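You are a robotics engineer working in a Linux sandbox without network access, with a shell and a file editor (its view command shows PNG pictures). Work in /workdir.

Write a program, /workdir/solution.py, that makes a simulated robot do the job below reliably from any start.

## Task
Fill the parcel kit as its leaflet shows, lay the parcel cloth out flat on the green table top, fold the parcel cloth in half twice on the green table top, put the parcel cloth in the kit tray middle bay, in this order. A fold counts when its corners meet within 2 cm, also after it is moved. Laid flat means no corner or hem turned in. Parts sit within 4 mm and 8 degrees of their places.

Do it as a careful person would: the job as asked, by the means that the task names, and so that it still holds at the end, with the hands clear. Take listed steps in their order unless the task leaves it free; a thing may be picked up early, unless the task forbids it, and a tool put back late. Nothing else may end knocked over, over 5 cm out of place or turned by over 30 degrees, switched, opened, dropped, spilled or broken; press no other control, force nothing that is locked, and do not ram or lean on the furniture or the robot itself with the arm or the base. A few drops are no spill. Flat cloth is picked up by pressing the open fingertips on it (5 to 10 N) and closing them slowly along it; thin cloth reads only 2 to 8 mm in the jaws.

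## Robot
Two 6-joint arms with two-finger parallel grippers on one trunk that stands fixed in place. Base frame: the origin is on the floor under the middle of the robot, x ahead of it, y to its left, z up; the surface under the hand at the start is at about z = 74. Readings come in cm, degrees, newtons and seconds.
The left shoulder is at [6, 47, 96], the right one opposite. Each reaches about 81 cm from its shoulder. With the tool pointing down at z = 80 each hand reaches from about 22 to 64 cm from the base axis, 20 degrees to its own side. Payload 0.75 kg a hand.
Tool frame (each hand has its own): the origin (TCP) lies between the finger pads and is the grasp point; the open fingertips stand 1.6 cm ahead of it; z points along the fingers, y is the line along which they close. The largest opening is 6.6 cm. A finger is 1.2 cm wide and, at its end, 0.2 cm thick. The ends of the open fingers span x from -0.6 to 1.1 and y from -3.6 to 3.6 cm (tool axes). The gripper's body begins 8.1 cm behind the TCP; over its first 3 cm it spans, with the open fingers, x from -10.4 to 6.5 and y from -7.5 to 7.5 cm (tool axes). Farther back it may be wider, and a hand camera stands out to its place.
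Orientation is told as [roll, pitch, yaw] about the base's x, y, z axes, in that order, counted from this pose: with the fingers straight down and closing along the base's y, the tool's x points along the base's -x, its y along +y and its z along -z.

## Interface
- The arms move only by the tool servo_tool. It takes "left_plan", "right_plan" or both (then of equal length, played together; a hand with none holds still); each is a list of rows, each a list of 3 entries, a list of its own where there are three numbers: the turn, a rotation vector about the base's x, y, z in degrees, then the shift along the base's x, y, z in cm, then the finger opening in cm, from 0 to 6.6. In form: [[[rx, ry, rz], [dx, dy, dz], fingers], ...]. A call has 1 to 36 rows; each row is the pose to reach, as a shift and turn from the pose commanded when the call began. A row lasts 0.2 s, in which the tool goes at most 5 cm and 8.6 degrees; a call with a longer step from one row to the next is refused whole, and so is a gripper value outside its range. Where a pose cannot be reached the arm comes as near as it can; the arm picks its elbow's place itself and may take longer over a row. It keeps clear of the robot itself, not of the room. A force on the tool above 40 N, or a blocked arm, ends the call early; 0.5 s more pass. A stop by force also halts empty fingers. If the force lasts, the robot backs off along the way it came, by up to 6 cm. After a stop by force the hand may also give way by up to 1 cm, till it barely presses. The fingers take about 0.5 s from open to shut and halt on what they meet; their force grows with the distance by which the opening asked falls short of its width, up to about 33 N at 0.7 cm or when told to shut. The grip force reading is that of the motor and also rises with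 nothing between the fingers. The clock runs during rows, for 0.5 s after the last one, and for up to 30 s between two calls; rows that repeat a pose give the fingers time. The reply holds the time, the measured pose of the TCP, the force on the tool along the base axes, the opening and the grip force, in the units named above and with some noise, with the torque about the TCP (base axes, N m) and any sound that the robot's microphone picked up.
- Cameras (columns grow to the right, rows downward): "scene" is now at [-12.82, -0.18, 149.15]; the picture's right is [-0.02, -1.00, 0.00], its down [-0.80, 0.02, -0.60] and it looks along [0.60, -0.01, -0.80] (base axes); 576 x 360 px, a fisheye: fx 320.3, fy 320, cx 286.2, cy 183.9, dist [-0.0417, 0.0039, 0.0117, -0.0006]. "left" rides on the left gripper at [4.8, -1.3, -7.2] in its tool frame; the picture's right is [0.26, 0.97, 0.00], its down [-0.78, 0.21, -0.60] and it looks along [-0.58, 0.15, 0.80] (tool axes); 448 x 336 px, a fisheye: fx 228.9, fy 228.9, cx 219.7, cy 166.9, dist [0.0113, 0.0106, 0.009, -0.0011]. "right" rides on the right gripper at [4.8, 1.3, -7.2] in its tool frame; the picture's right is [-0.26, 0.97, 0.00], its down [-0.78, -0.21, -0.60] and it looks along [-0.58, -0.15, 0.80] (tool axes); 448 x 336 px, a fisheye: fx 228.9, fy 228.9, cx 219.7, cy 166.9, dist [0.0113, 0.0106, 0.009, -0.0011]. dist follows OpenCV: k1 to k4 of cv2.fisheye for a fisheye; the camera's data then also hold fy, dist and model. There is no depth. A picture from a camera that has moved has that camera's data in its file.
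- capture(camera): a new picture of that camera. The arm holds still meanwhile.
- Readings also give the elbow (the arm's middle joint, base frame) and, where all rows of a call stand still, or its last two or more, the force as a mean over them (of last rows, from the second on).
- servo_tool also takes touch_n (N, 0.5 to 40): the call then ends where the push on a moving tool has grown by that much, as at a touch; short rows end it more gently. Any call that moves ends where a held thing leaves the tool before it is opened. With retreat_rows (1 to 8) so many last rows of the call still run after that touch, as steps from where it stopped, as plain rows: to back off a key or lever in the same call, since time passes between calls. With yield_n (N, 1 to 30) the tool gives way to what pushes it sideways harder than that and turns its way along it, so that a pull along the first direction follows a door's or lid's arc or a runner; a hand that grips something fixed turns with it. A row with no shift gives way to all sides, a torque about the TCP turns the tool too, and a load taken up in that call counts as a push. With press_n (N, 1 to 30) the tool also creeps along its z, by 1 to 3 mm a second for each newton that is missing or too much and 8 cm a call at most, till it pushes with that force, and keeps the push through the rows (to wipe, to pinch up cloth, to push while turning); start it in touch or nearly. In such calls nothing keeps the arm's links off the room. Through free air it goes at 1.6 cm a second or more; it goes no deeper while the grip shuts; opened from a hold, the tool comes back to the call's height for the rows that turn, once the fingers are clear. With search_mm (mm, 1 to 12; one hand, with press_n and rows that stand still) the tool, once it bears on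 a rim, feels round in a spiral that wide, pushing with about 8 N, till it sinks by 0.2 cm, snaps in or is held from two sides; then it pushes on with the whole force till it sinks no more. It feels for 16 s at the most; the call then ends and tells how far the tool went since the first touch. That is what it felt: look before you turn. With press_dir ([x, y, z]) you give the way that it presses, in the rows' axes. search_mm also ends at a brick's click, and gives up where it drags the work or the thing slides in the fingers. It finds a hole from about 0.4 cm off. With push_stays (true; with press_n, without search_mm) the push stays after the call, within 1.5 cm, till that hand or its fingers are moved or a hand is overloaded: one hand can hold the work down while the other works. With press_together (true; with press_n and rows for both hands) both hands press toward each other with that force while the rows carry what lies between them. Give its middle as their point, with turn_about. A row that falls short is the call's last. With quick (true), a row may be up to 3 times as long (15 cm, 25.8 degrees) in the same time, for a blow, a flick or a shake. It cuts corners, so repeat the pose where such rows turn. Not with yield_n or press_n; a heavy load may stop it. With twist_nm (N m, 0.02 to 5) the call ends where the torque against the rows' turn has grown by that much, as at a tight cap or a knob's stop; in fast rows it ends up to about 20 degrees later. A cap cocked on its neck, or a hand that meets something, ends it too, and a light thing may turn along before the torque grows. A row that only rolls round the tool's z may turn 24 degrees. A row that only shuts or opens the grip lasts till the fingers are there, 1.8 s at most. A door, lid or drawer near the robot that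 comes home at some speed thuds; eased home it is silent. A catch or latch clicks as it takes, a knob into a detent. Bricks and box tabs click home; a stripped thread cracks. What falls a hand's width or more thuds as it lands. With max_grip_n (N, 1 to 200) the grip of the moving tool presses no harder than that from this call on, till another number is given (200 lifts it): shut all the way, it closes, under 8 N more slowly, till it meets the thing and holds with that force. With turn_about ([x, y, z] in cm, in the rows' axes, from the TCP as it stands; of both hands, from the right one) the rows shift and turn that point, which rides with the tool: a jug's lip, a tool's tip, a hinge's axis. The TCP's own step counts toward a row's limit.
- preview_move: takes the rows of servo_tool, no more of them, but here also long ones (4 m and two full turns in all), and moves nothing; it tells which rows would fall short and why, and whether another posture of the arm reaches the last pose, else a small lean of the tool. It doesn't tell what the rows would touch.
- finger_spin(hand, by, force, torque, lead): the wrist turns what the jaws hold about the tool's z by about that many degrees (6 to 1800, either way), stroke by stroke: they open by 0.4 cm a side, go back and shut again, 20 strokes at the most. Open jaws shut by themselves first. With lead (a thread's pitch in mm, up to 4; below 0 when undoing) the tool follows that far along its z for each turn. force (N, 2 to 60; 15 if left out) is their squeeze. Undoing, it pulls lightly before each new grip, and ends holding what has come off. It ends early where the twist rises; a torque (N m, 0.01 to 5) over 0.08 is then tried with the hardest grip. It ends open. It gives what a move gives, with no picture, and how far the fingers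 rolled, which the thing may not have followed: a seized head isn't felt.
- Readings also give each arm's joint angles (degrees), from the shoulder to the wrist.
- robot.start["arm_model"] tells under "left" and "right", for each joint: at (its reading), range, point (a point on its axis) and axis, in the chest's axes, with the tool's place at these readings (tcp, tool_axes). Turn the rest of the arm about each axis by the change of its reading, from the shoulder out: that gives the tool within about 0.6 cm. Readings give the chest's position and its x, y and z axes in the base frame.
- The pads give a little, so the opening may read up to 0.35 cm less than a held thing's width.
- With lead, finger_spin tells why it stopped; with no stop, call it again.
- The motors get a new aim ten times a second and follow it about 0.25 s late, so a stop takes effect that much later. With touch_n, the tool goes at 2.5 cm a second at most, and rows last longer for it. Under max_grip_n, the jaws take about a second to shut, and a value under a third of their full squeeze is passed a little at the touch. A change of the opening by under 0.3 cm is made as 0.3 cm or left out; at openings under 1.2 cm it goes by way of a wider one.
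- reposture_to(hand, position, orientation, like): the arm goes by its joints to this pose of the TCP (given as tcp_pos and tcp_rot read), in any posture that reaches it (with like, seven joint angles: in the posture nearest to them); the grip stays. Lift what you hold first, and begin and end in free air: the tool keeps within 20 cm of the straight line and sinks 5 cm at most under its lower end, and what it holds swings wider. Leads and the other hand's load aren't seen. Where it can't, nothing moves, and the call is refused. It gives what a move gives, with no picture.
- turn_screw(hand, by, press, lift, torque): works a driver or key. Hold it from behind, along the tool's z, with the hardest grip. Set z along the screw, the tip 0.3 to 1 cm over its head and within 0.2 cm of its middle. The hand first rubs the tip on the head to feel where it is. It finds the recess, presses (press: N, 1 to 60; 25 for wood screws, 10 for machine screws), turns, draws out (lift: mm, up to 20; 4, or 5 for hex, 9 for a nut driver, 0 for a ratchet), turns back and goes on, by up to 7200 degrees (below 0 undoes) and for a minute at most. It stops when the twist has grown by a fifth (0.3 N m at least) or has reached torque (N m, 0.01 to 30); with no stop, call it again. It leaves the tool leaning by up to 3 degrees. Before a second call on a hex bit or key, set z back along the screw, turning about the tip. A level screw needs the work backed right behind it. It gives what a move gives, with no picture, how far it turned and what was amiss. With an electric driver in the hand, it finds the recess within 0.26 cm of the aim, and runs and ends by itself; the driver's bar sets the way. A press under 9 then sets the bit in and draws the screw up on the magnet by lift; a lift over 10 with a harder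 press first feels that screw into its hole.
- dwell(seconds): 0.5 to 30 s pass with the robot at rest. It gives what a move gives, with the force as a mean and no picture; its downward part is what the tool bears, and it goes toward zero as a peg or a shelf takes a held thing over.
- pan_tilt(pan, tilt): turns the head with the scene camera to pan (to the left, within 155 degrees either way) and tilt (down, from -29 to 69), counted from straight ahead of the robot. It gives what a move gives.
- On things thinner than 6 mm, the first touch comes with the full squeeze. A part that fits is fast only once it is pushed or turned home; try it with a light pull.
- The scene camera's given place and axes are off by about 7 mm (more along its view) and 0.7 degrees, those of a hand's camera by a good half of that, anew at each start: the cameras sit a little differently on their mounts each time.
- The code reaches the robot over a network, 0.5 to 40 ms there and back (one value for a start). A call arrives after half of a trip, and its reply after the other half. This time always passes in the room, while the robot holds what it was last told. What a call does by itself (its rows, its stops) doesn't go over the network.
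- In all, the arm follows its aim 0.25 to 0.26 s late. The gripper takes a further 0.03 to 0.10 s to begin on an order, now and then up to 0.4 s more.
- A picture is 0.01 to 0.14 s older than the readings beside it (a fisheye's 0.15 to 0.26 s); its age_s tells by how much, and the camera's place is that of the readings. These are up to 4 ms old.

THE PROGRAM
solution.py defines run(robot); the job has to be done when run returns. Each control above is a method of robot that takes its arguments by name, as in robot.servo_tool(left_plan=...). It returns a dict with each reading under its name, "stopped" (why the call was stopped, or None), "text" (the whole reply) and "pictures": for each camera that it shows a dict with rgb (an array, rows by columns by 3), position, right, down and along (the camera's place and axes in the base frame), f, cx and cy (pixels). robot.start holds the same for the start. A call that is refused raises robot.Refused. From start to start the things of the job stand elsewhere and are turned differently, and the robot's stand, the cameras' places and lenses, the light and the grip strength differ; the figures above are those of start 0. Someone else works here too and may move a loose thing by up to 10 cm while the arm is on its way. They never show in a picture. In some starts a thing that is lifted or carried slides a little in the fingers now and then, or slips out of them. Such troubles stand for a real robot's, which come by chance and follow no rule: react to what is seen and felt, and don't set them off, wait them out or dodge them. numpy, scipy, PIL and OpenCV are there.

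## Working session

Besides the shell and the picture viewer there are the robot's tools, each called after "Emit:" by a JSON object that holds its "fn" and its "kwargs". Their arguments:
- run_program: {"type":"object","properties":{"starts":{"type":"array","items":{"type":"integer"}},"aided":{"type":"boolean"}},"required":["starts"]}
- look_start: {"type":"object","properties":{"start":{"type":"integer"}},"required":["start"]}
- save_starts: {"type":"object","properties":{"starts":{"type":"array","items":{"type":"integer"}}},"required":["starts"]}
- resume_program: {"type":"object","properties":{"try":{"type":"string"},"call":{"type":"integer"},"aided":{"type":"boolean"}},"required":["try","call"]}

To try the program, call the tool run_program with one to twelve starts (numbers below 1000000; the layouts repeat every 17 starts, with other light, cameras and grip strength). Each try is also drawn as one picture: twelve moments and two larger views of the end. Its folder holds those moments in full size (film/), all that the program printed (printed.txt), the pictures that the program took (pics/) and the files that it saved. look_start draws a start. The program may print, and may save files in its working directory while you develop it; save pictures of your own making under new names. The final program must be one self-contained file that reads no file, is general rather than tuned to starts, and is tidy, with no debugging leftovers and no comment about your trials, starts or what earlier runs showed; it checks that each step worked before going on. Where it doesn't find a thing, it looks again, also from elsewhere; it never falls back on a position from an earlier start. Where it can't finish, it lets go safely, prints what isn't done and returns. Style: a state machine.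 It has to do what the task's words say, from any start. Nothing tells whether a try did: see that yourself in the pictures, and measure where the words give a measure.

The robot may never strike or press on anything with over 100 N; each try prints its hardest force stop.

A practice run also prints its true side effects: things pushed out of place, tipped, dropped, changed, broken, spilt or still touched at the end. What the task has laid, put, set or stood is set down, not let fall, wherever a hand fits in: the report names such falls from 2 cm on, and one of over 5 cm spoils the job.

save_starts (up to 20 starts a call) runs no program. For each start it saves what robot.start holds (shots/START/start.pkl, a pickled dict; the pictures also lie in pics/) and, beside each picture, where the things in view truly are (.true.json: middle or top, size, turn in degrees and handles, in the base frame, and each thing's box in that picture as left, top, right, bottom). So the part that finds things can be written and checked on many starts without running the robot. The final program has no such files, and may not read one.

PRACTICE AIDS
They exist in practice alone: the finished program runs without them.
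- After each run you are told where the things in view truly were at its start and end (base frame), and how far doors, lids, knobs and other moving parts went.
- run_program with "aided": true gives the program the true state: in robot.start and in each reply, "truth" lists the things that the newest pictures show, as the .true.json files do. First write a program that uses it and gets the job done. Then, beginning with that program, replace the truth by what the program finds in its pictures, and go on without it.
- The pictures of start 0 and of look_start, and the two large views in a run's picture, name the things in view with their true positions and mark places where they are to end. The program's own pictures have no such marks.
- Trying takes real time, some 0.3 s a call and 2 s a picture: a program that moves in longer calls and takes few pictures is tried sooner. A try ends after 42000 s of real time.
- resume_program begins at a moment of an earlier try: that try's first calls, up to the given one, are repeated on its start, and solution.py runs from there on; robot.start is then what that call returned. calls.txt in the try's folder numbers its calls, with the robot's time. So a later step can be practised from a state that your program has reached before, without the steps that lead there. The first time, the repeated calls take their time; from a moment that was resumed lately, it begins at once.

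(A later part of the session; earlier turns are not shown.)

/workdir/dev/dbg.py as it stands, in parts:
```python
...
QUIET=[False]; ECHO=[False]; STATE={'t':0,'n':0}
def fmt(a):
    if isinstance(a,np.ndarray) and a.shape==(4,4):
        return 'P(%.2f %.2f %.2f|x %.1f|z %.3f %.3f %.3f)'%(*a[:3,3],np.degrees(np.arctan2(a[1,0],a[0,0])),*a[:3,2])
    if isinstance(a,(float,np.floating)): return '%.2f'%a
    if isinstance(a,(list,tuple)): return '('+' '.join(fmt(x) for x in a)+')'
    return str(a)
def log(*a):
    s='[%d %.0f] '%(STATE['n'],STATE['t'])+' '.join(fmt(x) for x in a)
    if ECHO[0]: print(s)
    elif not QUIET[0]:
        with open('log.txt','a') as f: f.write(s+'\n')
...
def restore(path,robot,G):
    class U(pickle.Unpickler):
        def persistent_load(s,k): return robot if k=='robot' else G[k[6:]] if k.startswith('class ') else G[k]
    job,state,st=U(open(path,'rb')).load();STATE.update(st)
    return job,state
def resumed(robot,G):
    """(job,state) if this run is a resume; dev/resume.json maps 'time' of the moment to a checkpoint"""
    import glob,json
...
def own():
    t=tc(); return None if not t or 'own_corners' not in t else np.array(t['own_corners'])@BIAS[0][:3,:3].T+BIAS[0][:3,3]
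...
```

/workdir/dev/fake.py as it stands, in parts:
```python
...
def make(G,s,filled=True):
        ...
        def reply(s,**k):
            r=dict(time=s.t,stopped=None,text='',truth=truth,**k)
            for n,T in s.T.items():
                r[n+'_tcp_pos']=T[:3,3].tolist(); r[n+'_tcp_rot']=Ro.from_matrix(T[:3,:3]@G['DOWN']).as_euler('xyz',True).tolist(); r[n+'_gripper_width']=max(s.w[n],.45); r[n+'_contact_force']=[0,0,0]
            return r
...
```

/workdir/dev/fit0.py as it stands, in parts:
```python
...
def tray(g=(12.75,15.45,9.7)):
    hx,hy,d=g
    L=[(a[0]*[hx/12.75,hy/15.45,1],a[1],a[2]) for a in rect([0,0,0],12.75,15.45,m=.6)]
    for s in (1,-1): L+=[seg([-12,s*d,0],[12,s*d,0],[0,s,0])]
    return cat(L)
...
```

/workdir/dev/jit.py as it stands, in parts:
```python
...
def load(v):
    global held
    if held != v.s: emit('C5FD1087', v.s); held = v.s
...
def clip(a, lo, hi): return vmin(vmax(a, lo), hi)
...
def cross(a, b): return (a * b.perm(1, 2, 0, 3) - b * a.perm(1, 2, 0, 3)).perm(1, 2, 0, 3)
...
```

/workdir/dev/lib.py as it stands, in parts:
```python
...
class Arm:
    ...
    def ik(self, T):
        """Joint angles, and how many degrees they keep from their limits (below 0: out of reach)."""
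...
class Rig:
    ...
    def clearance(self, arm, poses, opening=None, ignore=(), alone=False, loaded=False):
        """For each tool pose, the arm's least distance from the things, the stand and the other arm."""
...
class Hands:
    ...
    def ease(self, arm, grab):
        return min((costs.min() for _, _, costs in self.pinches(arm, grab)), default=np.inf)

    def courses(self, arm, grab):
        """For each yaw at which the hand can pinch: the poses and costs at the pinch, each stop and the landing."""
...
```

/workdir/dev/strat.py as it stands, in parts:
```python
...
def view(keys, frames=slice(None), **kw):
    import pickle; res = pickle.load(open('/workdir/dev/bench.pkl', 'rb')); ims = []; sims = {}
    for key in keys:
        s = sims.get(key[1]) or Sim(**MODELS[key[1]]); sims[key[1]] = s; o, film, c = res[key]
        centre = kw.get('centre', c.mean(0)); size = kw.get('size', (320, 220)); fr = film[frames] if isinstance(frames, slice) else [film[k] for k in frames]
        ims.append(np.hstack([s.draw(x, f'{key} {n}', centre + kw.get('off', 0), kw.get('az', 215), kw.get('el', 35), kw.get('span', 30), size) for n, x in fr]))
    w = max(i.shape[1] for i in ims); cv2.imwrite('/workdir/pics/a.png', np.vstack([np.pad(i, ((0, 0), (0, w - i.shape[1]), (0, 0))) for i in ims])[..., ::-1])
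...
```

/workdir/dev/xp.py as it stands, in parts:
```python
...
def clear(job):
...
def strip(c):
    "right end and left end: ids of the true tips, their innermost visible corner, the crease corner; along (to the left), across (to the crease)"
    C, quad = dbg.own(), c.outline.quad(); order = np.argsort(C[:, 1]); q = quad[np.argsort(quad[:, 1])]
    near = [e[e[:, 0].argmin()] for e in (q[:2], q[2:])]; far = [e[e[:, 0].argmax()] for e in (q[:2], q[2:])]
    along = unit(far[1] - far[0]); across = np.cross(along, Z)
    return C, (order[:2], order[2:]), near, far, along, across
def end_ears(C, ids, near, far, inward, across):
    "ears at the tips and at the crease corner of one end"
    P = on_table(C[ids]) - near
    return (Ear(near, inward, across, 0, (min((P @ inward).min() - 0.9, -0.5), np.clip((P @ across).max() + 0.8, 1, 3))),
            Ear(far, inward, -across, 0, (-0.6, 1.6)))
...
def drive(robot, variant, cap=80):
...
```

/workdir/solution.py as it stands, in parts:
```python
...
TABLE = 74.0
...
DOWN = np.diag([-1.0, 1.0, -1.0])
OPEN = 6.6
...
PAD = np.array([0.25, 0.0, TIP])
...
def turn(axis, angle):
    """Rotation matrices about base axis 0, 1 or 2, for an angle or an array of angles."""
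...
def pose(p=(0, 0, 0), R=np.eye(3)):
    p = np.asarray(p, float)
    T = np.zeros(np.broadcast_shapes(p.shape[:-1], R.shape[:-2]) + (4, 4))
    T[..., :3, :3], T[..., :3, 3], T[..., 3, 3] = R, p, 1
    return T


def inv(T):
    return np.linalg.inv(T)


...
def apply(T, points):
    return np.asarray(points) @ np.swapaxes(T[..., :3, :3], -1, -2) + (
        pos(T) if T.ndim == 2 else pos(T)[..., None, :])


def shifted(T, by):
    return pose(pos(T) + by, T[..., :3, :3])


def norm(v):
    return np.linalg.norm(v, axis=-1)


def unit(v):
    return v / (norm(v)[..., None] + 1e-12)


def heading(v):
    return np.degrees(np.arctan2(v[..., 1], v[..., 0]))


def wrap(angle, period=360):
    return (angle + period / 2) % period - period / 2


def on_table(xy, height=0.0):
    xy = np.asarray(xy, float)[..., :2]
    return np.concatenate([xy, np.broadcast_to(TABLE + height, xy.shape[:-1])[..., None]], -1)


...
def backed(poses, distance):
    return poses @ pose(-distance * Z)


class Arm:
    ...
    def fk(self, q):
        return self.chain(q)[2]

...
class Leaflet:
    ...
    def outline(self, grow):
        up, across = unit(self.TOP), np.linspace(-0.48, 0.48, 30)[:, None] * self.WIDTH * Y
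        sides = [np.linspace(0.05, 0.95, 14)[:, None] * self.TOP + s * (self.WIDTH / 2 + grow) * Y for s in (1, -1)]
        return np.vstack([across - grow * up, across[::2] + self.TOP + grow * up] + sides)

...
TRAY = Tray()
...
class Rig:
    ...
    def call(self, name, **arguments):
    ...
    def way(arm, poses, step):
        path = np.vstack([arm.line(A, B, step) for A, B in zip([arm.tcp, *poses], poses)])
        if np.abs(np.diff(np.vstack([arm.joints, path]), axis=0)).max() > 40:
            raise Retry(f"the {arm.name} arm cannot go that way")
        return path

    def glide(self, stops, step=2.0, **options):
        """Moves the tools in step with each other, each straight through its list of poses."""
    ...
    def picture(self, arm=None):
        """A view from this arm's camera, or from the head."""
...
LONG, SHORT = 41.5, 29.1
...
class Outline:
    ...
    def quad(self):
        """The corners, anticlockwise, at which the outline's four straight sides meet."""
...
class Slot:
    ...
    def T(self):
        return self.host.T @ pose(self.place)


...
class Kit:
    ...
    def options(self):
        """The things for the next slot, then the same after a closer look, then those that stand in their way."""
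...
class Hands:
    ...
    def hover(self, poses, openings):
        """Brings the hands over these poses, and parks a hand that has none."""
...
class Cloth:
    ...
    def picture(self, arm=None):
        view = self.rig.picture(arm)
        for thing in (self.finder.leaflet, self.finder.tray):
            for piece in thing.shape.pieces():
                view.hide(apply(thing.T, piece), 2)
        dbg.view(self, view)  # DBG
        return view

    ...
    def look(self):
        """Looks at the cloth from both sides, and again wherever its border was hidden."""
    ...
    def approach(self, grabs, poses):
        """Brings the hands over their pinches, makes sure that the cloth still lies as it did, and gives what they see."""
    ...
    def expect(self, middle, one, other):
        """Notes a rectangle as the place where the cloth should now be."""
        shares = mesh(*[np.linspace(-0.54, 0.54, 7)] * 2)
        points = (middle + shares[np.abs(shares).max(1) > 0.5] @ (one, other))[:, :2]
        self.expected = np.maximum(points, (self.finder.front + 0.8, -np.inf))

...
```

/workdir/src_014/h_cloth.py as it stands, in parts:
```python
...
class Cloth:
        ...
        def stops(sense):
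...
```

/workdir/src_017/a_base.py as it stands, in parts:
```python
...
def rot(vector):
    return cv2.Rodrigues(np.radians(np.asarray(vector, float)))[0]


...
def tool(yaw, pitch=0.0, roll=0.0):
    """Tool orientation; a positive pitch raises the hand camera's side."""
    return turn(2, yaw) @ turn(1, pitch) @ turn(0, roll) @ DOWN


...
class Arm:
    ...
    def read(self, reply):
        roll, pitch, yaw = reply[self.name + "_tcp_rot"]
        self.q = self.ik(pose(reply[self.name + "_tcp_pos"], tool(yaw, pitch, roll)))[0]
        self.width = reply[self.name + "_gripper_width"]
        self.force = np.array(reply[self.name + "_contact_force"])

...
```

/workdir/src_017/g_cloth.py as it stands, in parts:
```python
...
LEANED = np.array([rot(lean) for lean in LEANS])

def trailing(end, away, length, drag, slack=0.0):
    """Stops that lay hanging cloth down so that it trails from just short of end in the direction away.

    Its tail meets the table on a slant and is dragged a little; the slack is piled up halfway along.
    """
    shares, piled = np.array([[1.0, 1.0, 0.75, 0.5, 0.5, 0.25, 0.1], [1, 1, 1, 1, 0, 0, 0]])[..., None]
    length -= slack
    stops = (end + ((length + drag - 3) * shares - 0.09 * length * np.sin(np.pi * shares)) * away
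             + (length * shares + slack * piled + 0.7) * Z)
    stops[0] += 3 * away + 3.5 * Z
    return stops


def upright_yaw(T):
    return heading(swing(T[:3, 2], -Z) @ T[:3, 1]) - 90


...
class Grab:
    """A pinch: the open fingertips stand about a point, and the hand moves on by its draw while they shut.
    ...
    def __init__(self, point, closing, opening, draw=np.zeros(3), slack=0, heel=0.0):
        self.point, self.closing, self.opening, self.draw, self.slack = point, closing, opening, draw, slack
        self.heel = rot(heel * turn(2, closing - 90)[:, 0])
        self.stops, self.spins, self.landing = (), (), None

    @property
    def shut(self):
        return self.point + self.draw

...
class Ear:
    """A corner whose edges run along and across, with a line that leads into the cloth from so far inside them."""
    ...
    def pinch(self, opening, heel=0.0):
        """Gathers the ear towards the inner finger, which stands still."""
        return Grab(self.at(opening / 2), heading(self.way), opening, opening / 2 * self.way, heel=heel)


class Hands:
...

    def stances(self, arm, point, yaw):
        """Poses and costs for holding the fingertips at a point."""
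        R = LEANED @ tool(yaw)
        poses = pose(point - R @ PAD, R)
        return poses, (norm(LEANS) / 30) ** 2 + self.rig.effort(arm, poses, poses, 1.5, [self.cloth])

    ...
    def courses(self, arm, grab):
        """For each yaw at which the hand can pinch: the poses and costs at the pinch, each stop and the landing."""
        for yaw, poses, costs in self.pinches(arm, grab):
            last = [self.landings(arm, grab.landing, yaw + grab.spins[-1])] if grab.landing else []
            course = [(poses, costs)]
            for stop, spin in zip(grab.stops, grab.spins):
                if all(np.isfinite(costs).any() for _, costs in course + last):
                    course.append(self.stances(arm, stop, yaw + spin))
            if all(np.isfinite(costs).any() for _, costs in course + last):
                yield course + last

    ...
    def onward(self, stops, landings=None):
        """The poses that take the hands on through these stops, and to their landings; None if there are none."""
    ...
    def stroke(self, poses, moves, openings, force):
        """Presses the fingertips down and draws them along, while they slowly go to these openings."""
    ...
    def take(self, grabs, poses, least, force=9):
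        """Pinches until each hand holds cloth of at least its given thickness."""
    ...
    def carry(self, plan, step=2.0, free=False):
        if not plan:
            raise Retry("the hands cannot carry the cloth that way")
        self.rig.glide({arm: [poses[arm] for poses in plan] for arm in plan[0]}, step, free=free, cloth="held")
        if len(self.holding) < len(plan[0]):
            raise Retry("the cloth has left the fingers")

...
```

View /workdir/pics/a.png

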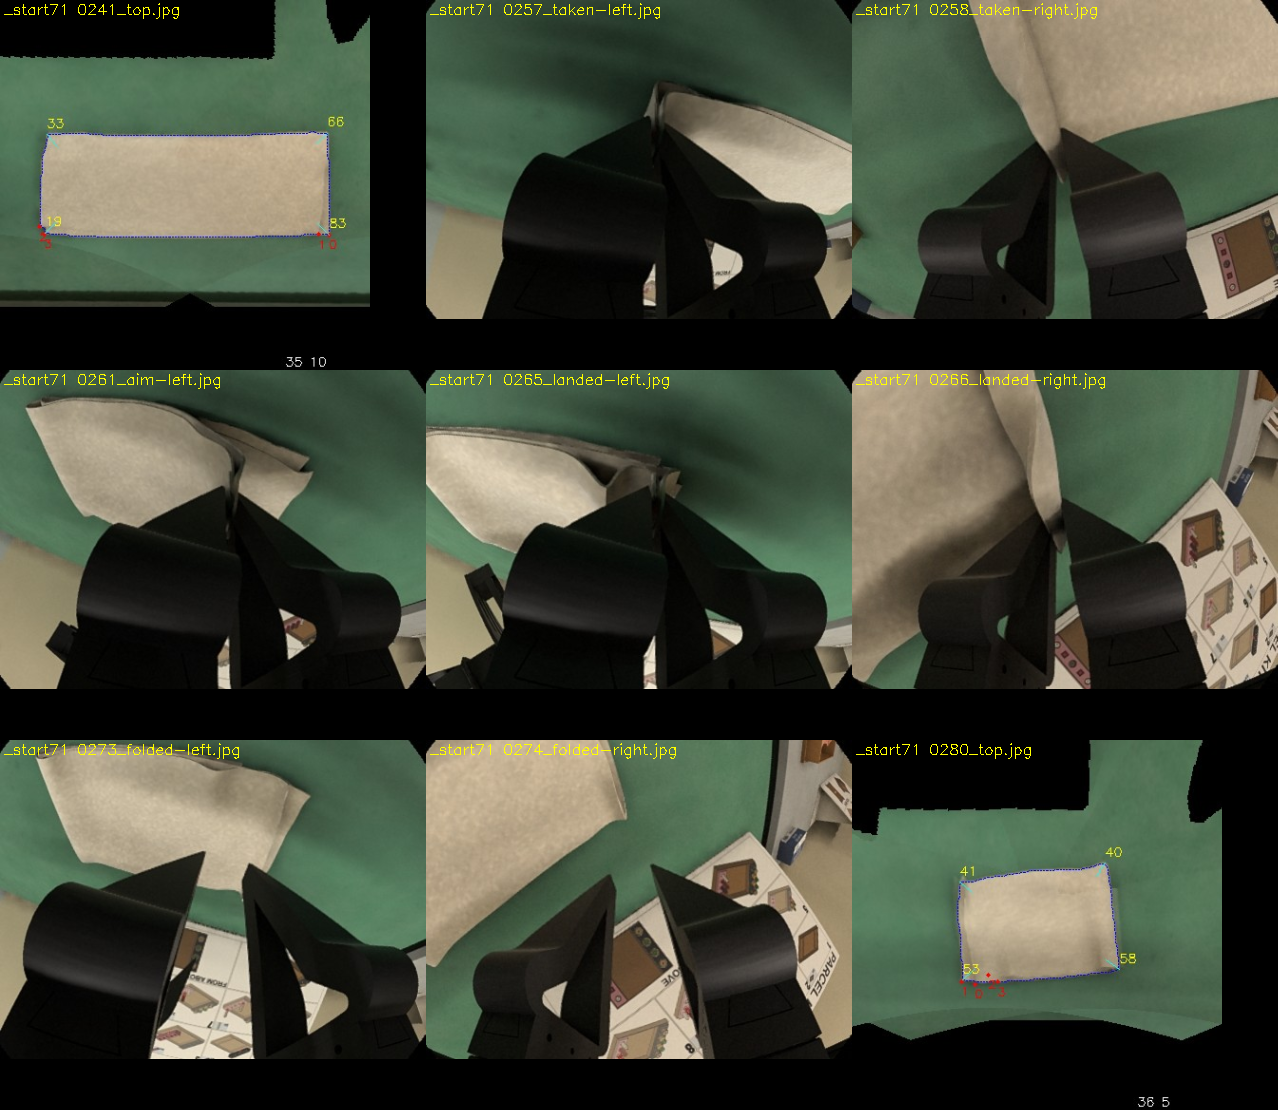

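```bash
cd /workdir
python3 - <<'E'
import re
p='/workdir/src/d_rig.py'; s=open(p).read()
s=re.sub(r"        if name == 'servo_tool' and \(extra.*\n", "        if reply.get('stopped'): log('stopped', reply['stopped'][:110])  # DBG\n", s); open(p,'w').write(s)
p='/workdir/src/g_cloth.py'; s=open(p).read()
s=s.replace('''        self.stops, self.spins, self.landing = (), (), None
''','''        self.stops, self.spins, self.leans, self.landing = (), (), np.zeros(3), None
''')
s=s.replace('''    def stances(self, arm, point, yaw):
        """Poses and costs for holding the fingertips at a point."""
        R = LEANED @ tool(yaw)
''','''    def stances(self, arm, point, yaw, lean=np.zeros(3)):
        """Poses and costs for holding the fingertips at a point, if possible with this lean."""
        R = LEANED @ rot(lean) @ tool(yaw)
''')
s=s.replace('''            for stop, spin in zip(grab.stops, grab.spins):
                if all(np.isfinite(costs).any() for _, costs in course + last):
                    course.append(self.stances(arm, stop, yaw + spin))
''','''            for stop, spin, lean in zip(grab.stops, grab.spins, np.broadcast_to(grab.leans, (len(grab.stops), 3))):
                if all(np.isfinite(costs).any() for _, costs in course + last):
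                    course.append(self.stances(arm, stop, yaw + spin, lean))
''')
open(p,'w').write(s)
E
sed -n 1,140p src/a_base.py | grep -n "^def \|^[A-Z_, ]* = \|^class " ; grep -n "def pressing" -A14 src/a_base.py; cat dev/t31.py; cat dev/build.py
```

```text
15:TABLE = 74.0
16:X, Y, Z = np.eye(3)
17:DOWN = np.diag([-1.0, 1.0, -1.0])
18:OPEN = 6.6
19:TIP = 1.6
20:PAD = np.array([0.25, 0.0, TIP])
21:VERBOSE = False  # DBG
24:class Retry(Exception):
30:def rot(vector):
34:def rotvec(R):
42:def turn(axis, angle):
46:    R = np.zeros(np.shape(a) + (3, 3))
54:def pose(p=(0, 0, 0), R=np.eye(3)):
56:    T = np.zeros(np.broadcast_shapes(p.shape[:-1], R.shape[:-2]) + (4, 4))
61:def inv(T):
65:def pos(T):
69:def apply(T, points):
74:def shifted(T, by):
78:def norm(v):
82:def unit(v):
86:def heading(v):
90:def wrap(angle, period=360):
94:def on_table(xy, height=0.0):
99:def tool(yaw, pitch=0.0, roll=0.0):
104:def swing(a, b):
110:def mesh(*axes):
114:def around(centre, radius, step):
122:def finger_points(opening, depths):
134:def lowest_tip(poses, opening=0.0):
138:def backed(poses, distance):
258:    def pressing(self, q, force):
259-        """The joint angles to aim at so that the tool, held up at q, presses straight down."""
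260-        levers = np.degrees(self.fk(q + 0.01 * np.eye(6))[:, 2, 3] - self.fk(q)[2, 3])
261-        return q - force * levers * self.trail[1]
262-
263-    def commands(self, path):
264-        """The poses to command for a path, leading each joint by what it trails."""
265-        moves = np.diff(np.vstack([self.joints, path]), axis=0)
266-        leads = np.sign(moves) * (np.abs(moves) > 0.012)
267-        for k in range(1, len(path)):
268-            if not moves[k].any():
269-                leads[k] = leads[k - 1]
270-        if np.abs(moves).sum(0).max() < 1:
271-            leads *= np.where(leads * self.leads < 0, 0.65, 1)
272-        self.leads = leads[-1]
# the experiment driver on the stand-in
import sys,time,os; sys.path.insert(0,'/workdir/dev')
import fake,dbg,numpy as np
G={'__name__':'x'}; exec(compile(open('/workdir/solution.py').read(),'/workdir/solution.py','exec'),G); globals().update({k:v for k,v in G.items() if k[0]!='_'})
dbg.ECHO[0]=False; dbg.QUIET[0]=True; L=[]; G['log']=lambda *a: L.append(a); dbg.status=dbg.shots=lambda *a: None
def rect(m,a,b): return np.array([m+s*a/2+t*b/2 for s,t in ((1,1),(1,-1),(-1,-1),(-1,1))])
def step(job,f):
    t0,r0=time.process_time(),job.rig.robot.t
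    try: n=f(job)
    except Retry as e: n='RETRY '+str(e)
    r='%s %.0fcpu %.0fs %s'%(n,time.process_time()-t0,job.rig.robot.t-r0,[dbg.fmt([x for x in a if not isinstance(x,list)])[:60] for a in L if a[0].endswith('way') or a[0].startswith('XP ')][-4:]); L.clear(); return r
for s in eval(sys.argv[1]):
    job=fake.make(G,s%17); R=job.rig.robot; c=job.cloth; dbg.V.update(variant(s-int(sys.argv[2]))); f=job.finder.front; print('==',s,dbg.V,'front %.1f board %.1f wall %.1f'%(f,c.board,c.wall),flush=True)
    least=f+(1.3 if f<20 else 2.5); near=np.clip(c.board-SHORT-4.4,least,max(23,least))
    R.poly=rect(on_table((near+SHORT/2,9.3)),X*SHORT,Y*LONG); c.expect(R.poly.mean(0),X*SHORT,Y*LONG); c.look(); print(' fold',step(job,Job.fold))
    x,y=max(28,f+5.5),dbg.V['strip']; R.poly=rect(on_table((x+7.5,y)),X*15,Y*LONG); C=on_table([(x,y+20.3),(x+.5,y+20.6),(x+.5,y-20),(x,y-20.3)]); dbg.own=lambda: C; c.look()
    def tips_at(c,name):
        D=C.copy(); a=c.rig.left; ids=[0,1] if name and L and any(l[0]=='XP one hand' for l in L) else [2,3]
        if name=='aim' or name=='tail':
            D[ids]=apply(a.tcp,PAD)
            if ids==[2,3]: D[:2,1]=8 if dbg.V['fold2']=='two' else -7
        return D
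    G['tips_at']=tips_at; print(' fold2',step(job,G['fold2']))
    t,u=((x,8),-Y) if dbg.V['fold2']=='two' else ((x,-8),Y); R.poly=rect(on_table(t)+10*u+7.5*X,X*15,Y*21); C=on_table([t]*4); c.expect(R.poly.mean(0),X*15,Y*21); c.look(); print(' stow',step(job,G['stow']))
import glob,sys,re
# usage: build.py [final | driver.py]
src=''.join(open(f).read() for f in sorted(glob.glob('/workdir/src/*.py')))
open('/workdir/dev/lib.py','w').write(src)
a=sys.argv[1] if len(sys.argv)>1 else None
if a=='final': src=''.join(l for l in src.splitlines(True) if not l.rstrip().endswith('# DBG'))
elif a and a!='dev': src+='\n\n'+open(a).read()
if a: open('/workdir/solution.py','w').write(src)
```

```bash
cd /workdir && python3 - <<'E'
p='/workdir/src/g_cloth.py'; s=open(p).read()
a=s.index('def trailing'); b=s.index('def upright_yaw')
s=s[:a]+'''def trailing(end, away, length, drag, slack=0.0):
    """Stops that lay hanging cloth down so that it trails from just short of end in the direction away.

    It hangs taut all the way, so its tail is dragged a little; any slack is piled up halfway along.
    """
    laid, dragged, piled = np.array([[-0.12, 0.04, 0.16, 0.33, 0.55, 0.78, 0.92], [0, 0.25, 0.6, 0.7, 0.8, 0.9, 0.97],
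                                     [1, 1, 1, 1, 0, 0, 0]])[..., None]
    length -= slack
    return (end + (length * (1 - laid.clip(0)) ** 1.7 + drag * (1 - dragged)) * away
            + (length * (1 - laid) + slack * piled + 0.7) * Z)


'''+s[b:]
open(p,'w').write(s)
E
cat > dev/e9_tail.py <<'E'
def V(k, d=None): return dbg.V.get(k, d)
def quick(c, name, arms=None):
    "one hand picture and the true tips"
    for a in arms or [c.rig.left]: dbg.view(c, c.rig.picture(a), name)
    dbg.view(c, c.rig.picture(), name) if V('scene', 1) else 0
    C = dbg.own(); D = norm(C[:, None] - C); H = norm(C[:, None, :2] - C[:, :2])
    near = [(a.name[0], k, (apply(inv(a.tcp), C[k]) - PAD).round(1).tolist()) for a in c.rig.arms for k in range(4) if norm(C[k] - apply(a.tcp, PAD)) < 5.5]
    log('XP', name, 'spread %.1f (3d %.1f)' % (H.max(), D.max()), 'rel', (C - np.r_[C[:, :2].mean(0), TABLE]).round(1).tolist(), 'mean', C.mean(0)[:2], 'tool', near)
    return C
def flipped(c):
    rig, hands = c.rig, c.hands; L, R = arms = rig.arms; C, ids, near, far, u, across = strip(c); w = V('w', 5.3)
    ears = end_ears(C, ids[0], near[0], far[0], u, across); ws = (w, V('w2', w)); y = V('y', 8)
    grabs = {a: e.pinch(k, V('heel', 2.5)) for a, e, k in zip(arms, ears, ws)}; gl = grabs[L]
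    ear = ((gl.shut - on_table(C[ids[0]])) @ u).min(); side = ((on_table(C[ids[0]]) - gl.shut) @ across).mean()
    for g in grabs.values():
        t = g.shut + u * (y - g.shut[1]); way = [(-22.5, 22), (-18.5, 19), (-9, 13), (-3, 5.5)]
        g.stops = np.vstack([g.shut + 3 * u + 6 * Z, t + np.array(way) @ (u, Z), t + 1.5 * Z]); g.spins = np.zeros(6)
    cost, plan = hands.plan(grabs); log('fold2 way', cost, 'ear', ear, 'side', side)
    c.approach(grabs, plan[0]); hands.take(grabs, plan[0], dict.fromkeys(grabs, 0.07), V('force', 9)); quick(c, 'taken'); c.finder.cloth.T = None
    hands.carry(plan[1:-1], V('speed', 2.2)); C = quick(c, 'aim')
    spread = (apply(R.tcp, PAD) - apply(L.tcp, PAD)) * (1, 1, 0); h = V('h', 1.5)
    goal = on_table(C[ids[1]].mean(0) - (ear + V('extra', 1.0)) * u - (side - 0.4) * across, h); lean = V('lean', 0) * np.cross(Z, u)
    gs = {}
    for k, a in enumerate(arms): gs[a] = [goal + k * spread + 1.5 * Z, goal + k * spread]
    plan = hands.onward(gs)
    if V('lean'):
        for P, p in zip(plan, gs[L]): Rm = rot(lean) @ P[L][:3, :3]; P[L] = pose(p - Rm @ PAD, Rm)
    hands.carry(plan, 1.0); quick(c, 'landed')
    o = V('open', 2.4); move = V('follow', 1.0) * o / 2 * u
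    rig.glide({a: [shifted(a.tcp, move + 0.5 * Z * (V('lean', 0) > 0))] for a in arms}, 0.3, free=False, cloth='held', openings=dict.fromkeys(arms, o))
    rig.glide({a: [shifted(a.tcp, V('out', 1.0) * u + 3 * Z), shifted(a.tcp, V('out', 1.0) * u + 8 * Z)] for a in arms}, 1.5, free=False, cloth='held'); C = quick(c, 'folded')
    if V('wipe'):
        m = on_table(C[ids[0]].mean(0)) + 1.8 * across; back = V('wipe')
        G = Grab(m - (back - 3.3) * u, heading(u), OPEN, -3.3 * u, heel=V('wheel', 1.0)); cost, plan = hands.plan({L: G}); log('wipe', cost)
        rig.glide({R: [shifted(R.tcp, -10 * Y + 4 * Z)]}, 2.5)
        rig.glide({L: [shifted(plan[0][L], 3.5 * Z)]}, 1.5, openings={L: 0.9})
        hands.stroke({L: shifted(plan[0][L], 0.4 * Z)}, {L: 2.85 * u}, {L: OPEN}, V('wforce', 5)); rig.glide({L: [shifted(L.tcp, 8 * Z)]}, 1.5, free=False, cloth='held'); C = quick(c, 'wiped')
    c.expect(on_table(C.mean(0)) - 9 * u + 7 * across, 22 * u, 15 * across)
def crease(c):
    "lift the strip by its middle; the left half ends on top"
    rig, hands = c.rig, c.hands; L, R = rig.arms; C, ids, near, far, u, across = strip(c); w = V('w', 6.4)
    P = on_table(C); mn = P.mean(0); mf = np.mean(far, 0); mf = mf + ((mn - mf) @ u) * u * V('square', 0)
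    b = V('bias2', 0.6) * u; hang = (LONG - w) / 2
    points = {R: (mn + mf) / 2 + b + V('off', 0) * across} if V('hands') == 1 else {L: mn + b + 1.9 * across, R: mf + b - 1.4 * across}
    grabs = {}; m = np.mean(list(points.values()), 0); ye = V('y', -10)
    for a, p in points.items():
        g = grabs[a] = Grab(p, heading(u), w); end = p + (ye - m[1]) * u + 0.6 * Z; way = trailing(end, u, hang, V('drag', 4))
        g.stops = np.vstack([p + (hang + 5) * Z, way, end + 0.9 * Z]); g.spins = np.zeros(9)
        g.leans = V('lean', 0) * np.cross(Z, -u) * np.r_[0, np.zeros(4) + V('early', 0), 0.5, 1, 1, 1][:, None]
    cost, plan = hands.plan(grabs); log('crease way', cost, [list(P.values()) for P in (plan[0], plan[-1])])
    c.approach(grabs, plan[0]); hands.take(grabs, plan[0], dict.fromkeys(grabs, 0.07), V('force', 10)); quick(c, 'taken', list(grabs)); c.finder.cloth.T = None
    hands.carry(plan[1:3], 2.0); rig.call('dwell', seconds=0.5); quick(c, 'hanging', list(grabs)[:1])
    hands.carry(plan[3:], 1.5); quick(c, 'landed', list(grabs)[:1])
    rig.glide({a: [shifted(a.tcp, 0.4 * Z)] for a in grabs}, 0.1, free=False, cloth='held', openings=dict.fromkeys(grabs, 3.0))
    rig.glide({a: [shifted(a.tcp, 2.5 * (Z - u)), shifted(a.tcp, 9 * Z - 2.5 * u)] for a in grabs}, 1.5, free=False, cloth='held'); C = quick(c, 'folded', list(grabs)[:1])
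    c.expect(on_table(C.mean(0)) - 9 * u + 7 * across, 22 * u, 15 * across)
def fold2(job):
    {'flip': flipped, 'crease': crease}[V('fold2')](job.cloth); job.cloth.folds = 2
    return 'inspect' if V('stow') else 'done'
def stow(job):
    c = job.cloth; rig, hands, finder, arm = c.rig, c.hands, c.finder, c.rig.right; quad = c.outline.quad(); C = on_table(dbg.own())
    k = norm(quad - C.mean(0)).argmax(); corner, middle = quad[k], quad.mean(0); sides = sorted((quad[k - 1] - corner, quad[k - 3] - corner), key=norm)
    across, along = unit(np.array(sides)); kind = V('stow'); w = V('sw', 5.5); options = []
    ear = {'end': Ear(corner, along, across, 0, (-0.7, norm(sides[0]) / 2 + V('soff', 0))), 'side': Ear(corner, along, across, 90, (norm(sides[1]) / 2, -0.7)), 'corner': Ear(corner, along, across, 40, (0.3, 0.3))}[kind]
    for sense in (1, -1):
        grab = ear.pinch(w, V('sheel', 4)); swivel = wrap(heading(sense * finder.tray.T[:, 0]) - heading(along)); R, away = turn(2, swivel), ear.way
        hang = ((quad - grab.shut) @ away).max(); end = apply(finder.tray.T, (TRAY.FLOOR + 0.2) * Z) + R @ (grab.shut - middle - V('ahead', 0.3) * away); way = trailing(end, R @ away, hang, V('sdrag', 2.0))
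        high = [on_table(p, hang + 14) for p in (middle, (middle + way[0]) / 2, way[0])]
        grab.stops = np.array([grab.shut + 4 * away + 8 * Z, grab.shut + 8 * away + (hang + 5) * Z, *high, *way, end + V('sh', 1.2) * Z])
        grab.spins = swivel * np.r_[0, 0, 0.2, 0.6, np.ones(len(way) + 2)]; grab.leans = V('slean', 35) * np.cross(Z, -R @ away) * np.r_[0, 0, 0, 0, 0.5, np.ones(8)][:, None]
        cost, plan = hands.plan({arm: grab}); log('stow way', sense, cost); options.append((cost + abs(swivel) / 180, plan, {arm: grab}, R @ away))
    _, plan, grabs, away = min(options, key=lambda entry: entry[0])
    if not plan: log('XP no stow plan'); return 'done'
    log('XP stow', kind, [plan[0][arm], plan[7][arm], plan[-1][arm]], 'tray', finder.tray.T); c.approach(grabs, plan[0])
    hands.take(grabs, plan[0], {arm: 0.07}, V('sforce', 11)); quick(c, 's-taken', [arm]); finder.cloth.T = None
    hands.carry(plan[1:7], 2.6); rig.call('dwell', seconds=0.5); quick(c, 's-hanging', [arm]); hands.carry(plan[7:], 1.5); quick(c, 's-landed', [arm])
    rig.glide({arm: [shifted(arm.tcp, 0.5 * Z)]}, 0.1, free=False, cloth='held', openings={arm: 3.0}); T = backed(arm.tcp, 4)
    rig.glide({arm: [T, shifted(T, 10 * Z)]}, 1.5, free=False, cloth='held'); quick(c, 'stowed', [arm])
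    return 'done'
def run(robot):
    q = json.load(open('/workdir/dev/queue.json')); json.dump(q[1:], open('/workdir/dev/queue.json', 'w')); drive(robot, dict(q[0], shots=0), 85)
E
cat dev/xp.py dev/e9_tail.py > dev/e9.py; python3 dev/build.py dev/e9.py
cat > dev/t34.py <<'E'
# e9 primitives on the stand-in
import sys,time,os,json; sys.path.insert(0,'/workdir/dev')
import fake,dbg,numpy as np
G={'__name__':'x'}; exec(compile(open('/workdir/solution.py').read(),'/workdir/solution.py','exec'),G); globals().update({k:v for k,v in G.items() if k[0]!='_'})
dbg.ECHO[0]=False; dbg.QUIET[0]=True; L=[]; G['log']=lambda *a: L.append(a); dbg.status=dbg.shots=lambda *a: None
def rect(m,a,b): return np.array([m+s*a/2+t*b/2 for s,t in ((1,1),(1,-1),(-1,-1),(-1,1))])
def step(job,f):
    t0,r0=time.process_time(),job.rig.robot.t
    try: n=f(job)
    except Retry as e: n='RETRY '+str(e)
    r='%s %.0fcpu %.0fs %s'%(n,time.process_time()-t0,job.rig.robot.t-r0,[dbg.fmt(a)[:230] for a in L if a[0].endswith('way') or a[0] in ('wipe','XP stow')][-4:]); L.clear(); return r
for v in json.load(open('/workdir/dev/queue.json')):
    job=fake.make(G,int(sys.argv[1])%17); R=job.rig.robot; c=job.cloth; dbg.V.clear(); dbg.V.update(v); print('==',v,flush=True); c.folds=1
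    x,y=28,10; R.poly=rect(on_table((x+7.5,y)),X*15,Y*LONG); c.expect(R.poly.mean(0),X*15,Y*LONG); C=on_table([(x,y+20.3),(x+.5,y+20.6),(x+.5,y-20),(x,y-20.3)]); dbg.own=lambda: C; c.look()
    def quick(c,name,arms=None):
        D=C.copy(); D[:,1]=8; return D
    G['quick']=quick; print(' fold2',step(job,G['fold2']))
    if v.get('stow'): R.poly=rect(on_table((x,8))-10*Y+7.5*X,X*15,Y*21); C=on_table([(x,8)]*4); c.expect(R.poly.mean(0),X*15,Y*21); c.look(); print(' stow',step(job,G['stow']))
E
cat > dev/queue.json <<'E'
[{"fold2":"flip","w":4.6,"wipe":6.0,"stow":"end"},
 {"fold2":"crease","hands":1,"stow":"corner","slean":25},
 {"fold2":"crease","hands":2,"stow":"side","slean":25}]
E
python3 dev/t34.py 71
```

```text
== {'fold2': 'flip', 'w': 4.6, 'wipe': 6.0, 'stow': 'end'}Traceback (most recent call last):
  File "/workdir/dev/t34.py", line 17, in <module>
    G['quick']=quick; print(' fold2',step(job,G['fold2']))
                                     ~~~~^^^^^^^^^^^^^^^^
  File "/workdir/dev/t34.py", line 9, in step
    try: n=f(job)
           ~^^^^^
  File "/workdir/solution.py", line 3309, in fold2
    {'flip': flipped, 'crease': crease}[V('fold2')](job.cloth); job.cloth.folds = 2
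    ~~~~~~~~~~~~~~~~~~~~~~~~~~~~~~~~~~~~~~~~~~~~~~~^^^^^^^^^^^
  File "/workdir/solution.py", line 3270, in flipped
    c.approach(grabs, plan[0]); hands.take(grabs, plan[0], dict.fromkeys(grabs, 0.07), V('force', 9)); quick(c, 'taken'); c.finder.cloth.T = None
                      ~~~~^^^
TypeError: 'NoneType' object is not subscriptable
```

```bash
cd /workdir && cat dev/ck.py | cut -c1-220; grep -n "def make" -A16 dev/fake.py | cut -c1-220; grep -n "class " -A12 dev/fake.py | cut -c1-200 | head -50
```

```text
# load a checkpoint offline: job=load('009_start15',36)
import sys,pickle,json,glob,time; sys.path.insert(0,'/workdir/dev')
import dbg; dbg.QUIET[0]=True
import lib; from lib import *
from PIL import Image
from cam import mont
class R:
    class Refused(Exception): pass
def load(run,n):
    fs=sorted(glob.glob(f'/workdir/runs/{run}/keep/ck*.pkl')); f=[f for f in fs if int(f[-8:-4])<=n][-1]
    return dbg.restore(f,R(),vars(lib))[0]
def shot(job,run,name):
    """the program's picture pics/NAME as a view"""
    p=json.load(open(f'/workdir/runs/{run}/pics/{name}.json')); p['rgb']=np.array(Image.open(f'/workdir/runs/{run}/pics/{name}.png').convert('RGB')); return p
def view_at(run,n,width=6.6,job=None):
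    d=f'/workdir/runs/{run}'; caps=[int(l.split()[0]) for l in open(d+'/calls.txt') if ' capture' in l]
    pics=[f.split('/')[-1][:-4] for f in sorted(glob.glob(d+'/pics/*.png')) if '/000_' not in f]
    job=job or load(run,n-1); name=pics[caps.index(n)]; p=shot(job,run,name)
    if 'scene' in name: return job,View(p,job.rig.calibration.scene if job.rig.calibration else camera_pose(p),job.rig.reference)
    a=getattr(job.rig,name[4:]); m0=job.rig.calibration.mounts[job.rig.arms.index(a)]
    st=pickle.load(open(f'/workdir/shots/{int(run.split("start")[1])}/start.pkl','rb')); a0=Arm(a.name,st)
    off=pos(camera_pose(st['pictures'][a.name]))-pos(a0.fk(a0.q)@m0)
    a.q=a.ik(shifted(camera_pose(p),-off)@inv(m0))[0]
    v=View(p,a.tcp@a.mount,job.rig.reference); v.arm=a; v.hide_fingers(a.tcp,width); return job,v
5:def make(G,s,filled=True):
6-    import t11
7-    for k in ('Rig','Finder','Kit','View','LEAFLET','Heap','Chart'): setattr(t11,k,G[k])
8-    rig,f,kit=t11.build(s); start=rig.robot.start
9-    truth=json.load(open(f'/workdir/shots/{s}/pics/000_scene.true.json'))['things']
10-    from scipy.spatial.transform import Rotation as Ro
11-    class Fake:
12-        class Refused(Exception): pass
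13-        def __init__(s): s.start=start; s.T={a.name:a.park.copy() for a in rig.arms}; s.w={a.name:6.6 for a in rig.arms}; s.t=0
14-        def reply(s,**k):
15-            r=dict(time=s.t,stopped=None,text='',truth=truth,**k)
16-            for n,T in s.T.items():
17-                r[n+'_tcp_pos']=T[:3,3].tolist(); r[n+'_tcp_rot']=Ro.from_matrix(T[:3,:3]@G['DOWN']).as_euler('xyz',True).tolist(); r[n+'_gripper_width']=max(s.w[n],.45); r[n+'_contact_force']=[0,0,0]
18-            return r
19-        def servo_tool(s,left_plan=None,right_plan=None,**o):
20-            for n,p in (('left',left_plan),('right',right_plan)):
21-                if p:
11:    class Fake:
12:        class Refused(Exception): pass
13-        def __init__(s): s.start=start; s.T={a.name:a.park.copy() for a in rig.arms}; s.w={a.name:6.6 for a in rig.arms}; s.t=0
14-        def reply(s,**k):
15-            r=dict(time=s.t,stopped=None,text='',truth=truth,**k)
16-            for n,T in s.T.items():
17-                r[n+'_tcp_pos']=T[:3,3].tolist(); r[n+'_tcp_rot']=Ro.from_matrix(T[:3,:3]@G['DOWN']).as_euler('xyz',True).tolist(); r[n+'_gripper_width']=max(s.w[n],.45); r[n+'_contact_force']=[0,0
18-            return r
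19-        def servo_tool(s,left_plan=None,right_plan=None,**o):
20-            for n,p in (('left',left_plan),('right',right_plan)):
21-                if p:
22-                    assert len(p)<=36
23-                    a=np.array([[0]*6]+[r[0]+r[1] for r in p]); d=np.diff(a,axis=0); assert G['norm'](d[:,3:]).max()<5.01 and G['norm'](d[:,:3]).max()<8.7
24-                    s.T[n]=G['pose'](s.T[n][:3,3]+p[-1][1],G['rot'](p[-1][0])@s.T[n][:3,:3]); s.w[n]=p[-1][2]
```

```bash
cd /workdir && cat > dev/t34.py <<'E'
# e9 primitives on a real checkpoint with a stand-in robot: t34.py RUN ck_fold ck_stow
import sys,time,os,json; sys.path.insert(0,'/workdir/dev')
import dbg,numpy as np
from scipy.spatial.transform import Rotation as Ro
G={'__name__':'x'}; exec(compile(open('/workdir/solution.py').read(),'/workdir/solution.py','exec'),G); globals().update({k:v for k,v in G.items() if k[0]!='_'})
dbg.ECHO[0]=False; dbg.QUIET[0]=True; L=[]; G['log']=lambda *a: L.append(a); dbg.status=dbg.shots=lambda *a: None
class Fake:
    class Refused(Exception): pass
    t=0
    def reply(s):
        r=dict(time=s.t,stopped=None,text='')
        for n,T in s.T.items(): r[n+'_tcp_pos']=T[:3,3].tolist(); r[n+'_tcp_rot']=Ro.from_matrix(T[:3,:3]@DOWN).as_euler('xyz',True).tolist(); r[n+'_gripper_width']=max(s.w[n],.45); r[n+'_contact_force']=[0,0,0]
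        return r
    def servo_tool(s,left_plan=None,right_plan=None,**o):
        for n,p in (('left',left_plan),('right',right_plan)):
            if p: s.T[n]=pose(s.T[n][:3,3]+p[-1][1],rot(p[-1][0])@s.T[n][:3,:3]); s.w[n]=p[-1][2]
        s.t+=.5+.2*len(left_plan or right_plan); return s.reply()
    def dwell(s,seconds): s.t+=seconds; return s.reply()
def load(run,n):
    R=Fake(); job=dbg.restore(f'/workdir/runs/{run}/keep/ck%04d.pkl'%n,R,G)[0]; R.T={a.name:a.fk(a.q) for a in job.rig.arms}; R.w={a.name:6.6 for a in job.rig.arms}
    for a in job.rig.arms: a.command=a.fk(a.q); a.trail=np.zeros_like(a.trail); a.learn=lambda *x: None
    c=job.cloth; c.approach=lambda grabs,poses: c.hands.hover({arm: shifted(T, -grabs[arm].draw) for arm, T in poses.items()},{arm: grab.opening for arm, grab in grabs.items()})
    return job
def step(job,f):
    t0,r0=time.process_time(),job.rig.robot.t
    try: n=f(job)
    except Retry as e: n='RETRY '+str(e)
    except TypeError as e: n='ERR '+str(e)
    r='%s %.0fcpu %.0fs %s'%(n,time.process_time()-t0,job.rig.robot.t-r0,[dbg.fmt(a)[:230] for a in L if a[0].endswith('way') or a[0] in ('wipe','XP stow')][-4:]); L.clear(); return r
def quick(c,name,arms=None):
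    D=dbg.own().copy(); D[:,1]=8; return D
G['quick']=quick
for v in json.load(open('/workdir/dev/queue.json')):
    dbg.V.clear(); dbg.V.update(v); print('==',v,flush=True)
    print(' fold2',step(load(sys.argv[1],int(sys.argv[2])),G['fold2']))
    if v.get('stow'): print(' stow',step(load('017_start71',280),G['stow']))
E
python3 dev/t34.py 017_start71 241
```

```text
== {'fold2': 'flip', 'w': 4.6, 'wipe': 6.0, 'stow': 'end'}
 fold2 ERR 'NoneType' object is not subscriptable 0cpu 0s ['(fold2 way inf ear 2.30 side -0.80)']
 stow done 0cpu 34s ['(stow way 1 2.02)', '(stow way -1 2.23)', '(XP stow end (P(37.00 -1.74 75.79|x -174.2|z -0.007 0.069 -0.998) P(44.71 -48.43 94.32|x 89.1|z 0.397 0.041 -0.917) P(26.76 -48.40 77.35|x 86.7|z 0.006 0.146 -0.989)) tray P(33.68 -48.13 77.00|x -0.6|z 0.000 0.000 1.000))']
== {'fold2': 'crease', 'hands': 1, 'stow': 'corner', 'slean': 25}
 fold2 ERR 'NoneType' object is not subscriptable 0cpu 0s []
 stow done 0cpu 35s ['(stow way 1 1.87)', '(stow way -1 2.80)', '(XP stow corner (P(41.26 -1.23 75.86|x -134.1|z -0.002 0.099 -0.995) P(42.85 -39.00 97.44|x 129.9|z 0.183 0.129 -0.975) P(26.84 -52.71 77.33|x 127.9|z -0.066 0.164 -0.984)) tray P(33.68 -48.13 77.00|x -0.6|z 0.000 0.000 1.000))']
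== {'fold2': 'crease', 'hands': 2, 'stow': 'side', 'slean': 25}
 fold2 ERR 'NoneType' object is not subscriptable 0cpu 0s []
 stow done 0cpu 33s ['(stow way 1 3.80)', '(stow way -1 3.05)', '(XP stow side (P(39.39 4.88 75.88|x 94.6|z -0.116 0.459 -0.881) P(34.18 -56.18 87.62|x -179.7|z 0.002 -0.423 -0.906) P(34.12 -44.11 77.25|x -179.7|z 0.002 -0.423 -0.906)) tray P(33.68 -48.13 77.00|x -0.6|z 0.000 0.000 1.000))']
```

```bash
cd /workdir && python3 - <<'E'
p='dev/dbg.py'; s=open(p).read()
s=s.replace("""    job,state,st=U(open(path,'rb')).load();STATE.update(st)
""","""    job,state,st=U(open(path,'rb')).load();STATE.update(st)
    import glob; fs=glob.glob(os.path.dirname(path)+'/view*.pkl')
    if fs: BIAS[0]=pickle.load(open(sorted(fs)[-1],'rb'))['bias']
""")
open(p,'w').write(s)
p='dev/e9_tail.py'; s=open(p).read()
s=s.replace("points = {R: (mn","points = {getattr(rig, V('arm', 'left')): (mn").replace("options.append((cost + abs(swivel) / 180, plan,","options.append((cost + abs(swivel) / 180 + (10 * plan[8][arm][:3, 2] @ -R @ away if plan else 0), plan,")
s=s.replace("ye = V('y', -10)","ye = V('y', -4)")
open(p,'w').write(s)
E
cat dev/xp.py dev/e9_tail.py > dev/e9.py; python3 dev/build.py dev/e9.py
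cat > dev/queue.json <<'E'
[{"fold2":"flip","w":4.6,"wipe":6.0,"stow":"end"},
 {"fold2":"crease","hands":1,"stow":"corner","slean":25}]
E
python3 dev/t34.py 017_start71 241
```

```text
== {'fold2': 'flip', 'w': 4.6, 'wipe': 6.0, 'stow': 'end'}
 fold2 ERR 'NoneType' object is not subscriptable 0cpu 0s ['(fold2 way inf ear 2.30 side -0.81)']
 stow done 0cpu 34s ['(stow way 1 2.02)', '(stow way -1 2.23)', '(XP stow end (P(37.00 -1.74 75.79|x -174.2|z -0.007 0.069 -0.998) P(44.71 -48.43 94.32|x 89.1|z 0.397 0.041 -0.917) P(26.76 -48.40 77.35|x 86.7|z 0.006 0.146 -0.989)) tray P(33.68 -48.13 77.00|x -0.6|z 0.000 0.000 1.000))']
== {'fold2': 'crease', 'hands': 1, 'stow': 'corner', 'slean': 25}
 fold2 inspect 0cpu 30s ['(crease way 0.50 ((P(35.09 11.12 75.60|x -179.9|z 0.000 0.000 -1.000)) (P(35.22 -3.68 77.05|x 179.8|z -0.054 -0.201 -0.978))))']
 stow done 0cpu 36s ['(stow way 1 1.87)', '(stow way -1 2.80)', '(XP stow corner (P(41.26 -1.23 75.86|x -134.1|z -0.002 0.099 -0.995) P(24.75 -57.03 97.33|x -50.2|z -0.322 -0.268 -0.908) P(41.14 -43.39 77.25|x -50.2|z -0.322 -0.268 -0.908)) tray P(33.68 -48.13 77.00|x -0.6|z 0.000 0.000 1.000))']
```

```bash
cd /workdir && cat > /tmp/a.py <<'E'
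import sys; sys.argv=['x','017_start71','241']
src=open('/workdir/dev/t34.py').read().split('for v in json')[0]; exec(src)
job=load('017_start71',241); c=job.cloth; h=c.hands; Lh,Rh=job.rig.arms
C, ids, near, far, u, across = strip(c); print(C,near,far,u,across)
ears = end_ears(C, ids[0], near[0], far[0], u, across); print([e.start for e in ears])
for w in (4.6,5.3):
    grabs={a:e.pinch(w,2.5) for a,e in zip((Lh,Rh),ears)}
    print(w,[h.ease(a,g) for a,g in grabs.items()],h.plan(grabs)[0],[g.shut for g in grabs.values()])
    for g in grabs.values():
        t = g.shut + u * (8 - g.shut[1]); way = [(-22.5, 22), (-18.5, 19), (-9, 13), (-3, 5.5)]
        g.stops = np.vstack([g.shut + 3 * u + 6 * Z, t + np.array(way) @ (u, Z), t + 1.5 * Z]); g.spins = np.zeros(6)
    for a,g in grabs.items(): print(a.name,[[round(k.min(),1) for _,k in co] for co in h.courses(a,g)], g.stops.round(1).tolist())
for x in (38,42,46):
  for ang in (20,30,40):
    Rm=rot(ang*np.cross(Z,X))@tool(90); T=pose(on_table((x,-48),8)-Rm@PAD,Rm); print(x,ang,Rh.ik(T)[1].round(1),Rh.ik(T)[0].round(),job.rig.clearance(Rh,T[None],1.5,[h.cloth],True))
E
python3 /tmp/a.py
```

```text
[[ 27.39 -10.57  74.1 ]
 [ 27.4   -9.17  74.3 ]
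 [ 28.5   31.63  74.2 ]
 [ 27.49  30.94  74.5 ]] [array([ 26.98, -10.81,  74.  ]), array([26.91, 31.75, 74.  ])] [array([ 42.05, -10.53,  74.  ]), array([41.94, 31.19, 74.  ])] [-0.  1.  0.] [ 1.  0. -0.]
[array([ 28.2 , -11.46,  74.  ]), array([ 40.45, -11.13,  74.  ])]
4.6 [inf, np.float64(0.03807069628986511)] inf [array([28.19, -6.86, 74.  ]), array([40.44, -6.53, 74.  ])]
left [] [[28.2, -3.9, 80.0], [28.2, -14.5, 96.0], [28.2, -10.5, 93.0], [28.2, -1.0, 87.0], [28.2, 5.0, 79.5], [28.2, 8.0, 75.5]]
right [[np.float64(0.0), np.float64(0.1), np.float64(0.0), np.float64(0.0), np.float64(0.1), np.float64(0.4), np.float64(0.9)], [np.float64(0.7), np.float64(0.7), np.float64(0.7), np.float64(0.7), np.float64(0.7), np.float64(0.9), np.float64(1.4)]] [[40.4, -3.5, 80.0], [40.5, -14.5, 96.0], [40.4, -10.5, 93.0], [40.4, -1.0, 87.0], [40.4, 5.0, 79.5], [40.4, 8.0, 75.5]]
5.3 [np.float64(3.3626070208986647), np.float64(0.04027417901196597)] 3.413373955831068 [array([28.19, -6.16, 74.  ]), array([40.44, -5.83, 74.  ])]
left [[np.float64(3.4), np.float64(0.2), np.float64(1.3), np.float64(0.8), np.float64(0.2), np.float64(0.2), np.float64(0.2)]] [[28.2, -3.2, 80.0], [28.2, -14.5, 96.0], [28.2, -10.5, 93.0], [28.2, -1.0, 87.0], [28.2, 5.0, 79.5], [28.2, 8.0, 75.5]]
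right [[np.float64(0.0), np.float64(0.1), np.float64(0.0), np.float64(0.0), np.float64(0.1), np.float64(0.4), np.float64(0.9)], [np.float64(0.7), np.float64(0.7), np.float64(0.7), np.float64(0.7), np.float64(0.7), np.float64(0.9), np.float64(1.4)]] [[40.4, -2.8, 80.0], [40.5, -14.5, 96.0], [40.4, -10.5, 93.0], [40.4, -1.0, 87.0], [40.4, 5.0, 79.5], [40.4, 8.0, 75.5]]
38 20 45.4 [ -1.  22. 109.  -0.  70. -91.] [6.19]
38 30 38.5 [ -1.  28. 101.  -1.  81. -91.] [5.77]
38 40 31.5 [ -1.  35.  93.  -1.  92. -91.] [5.61]
42 20 39.5 [ -1.  27.  99.  -0.  74. -91.] [4.68]
42 30 32.5 [ -1.  34.  89.  -0.  86. -91.] [4.53]
42 40 25.1 [ -1.  42.  80.  -1.  98. -91.] [4.39]
46 20 33.1 [ -1.  34.  87.  -0.  79. -91.] [4.68]
46 30 25.7 [ -1.  41.  77.  -0.  92. -91.] [4.53]
46 40 17.6 [ -1.  49.  65.  -1. 105. -91.] [4.39]
```

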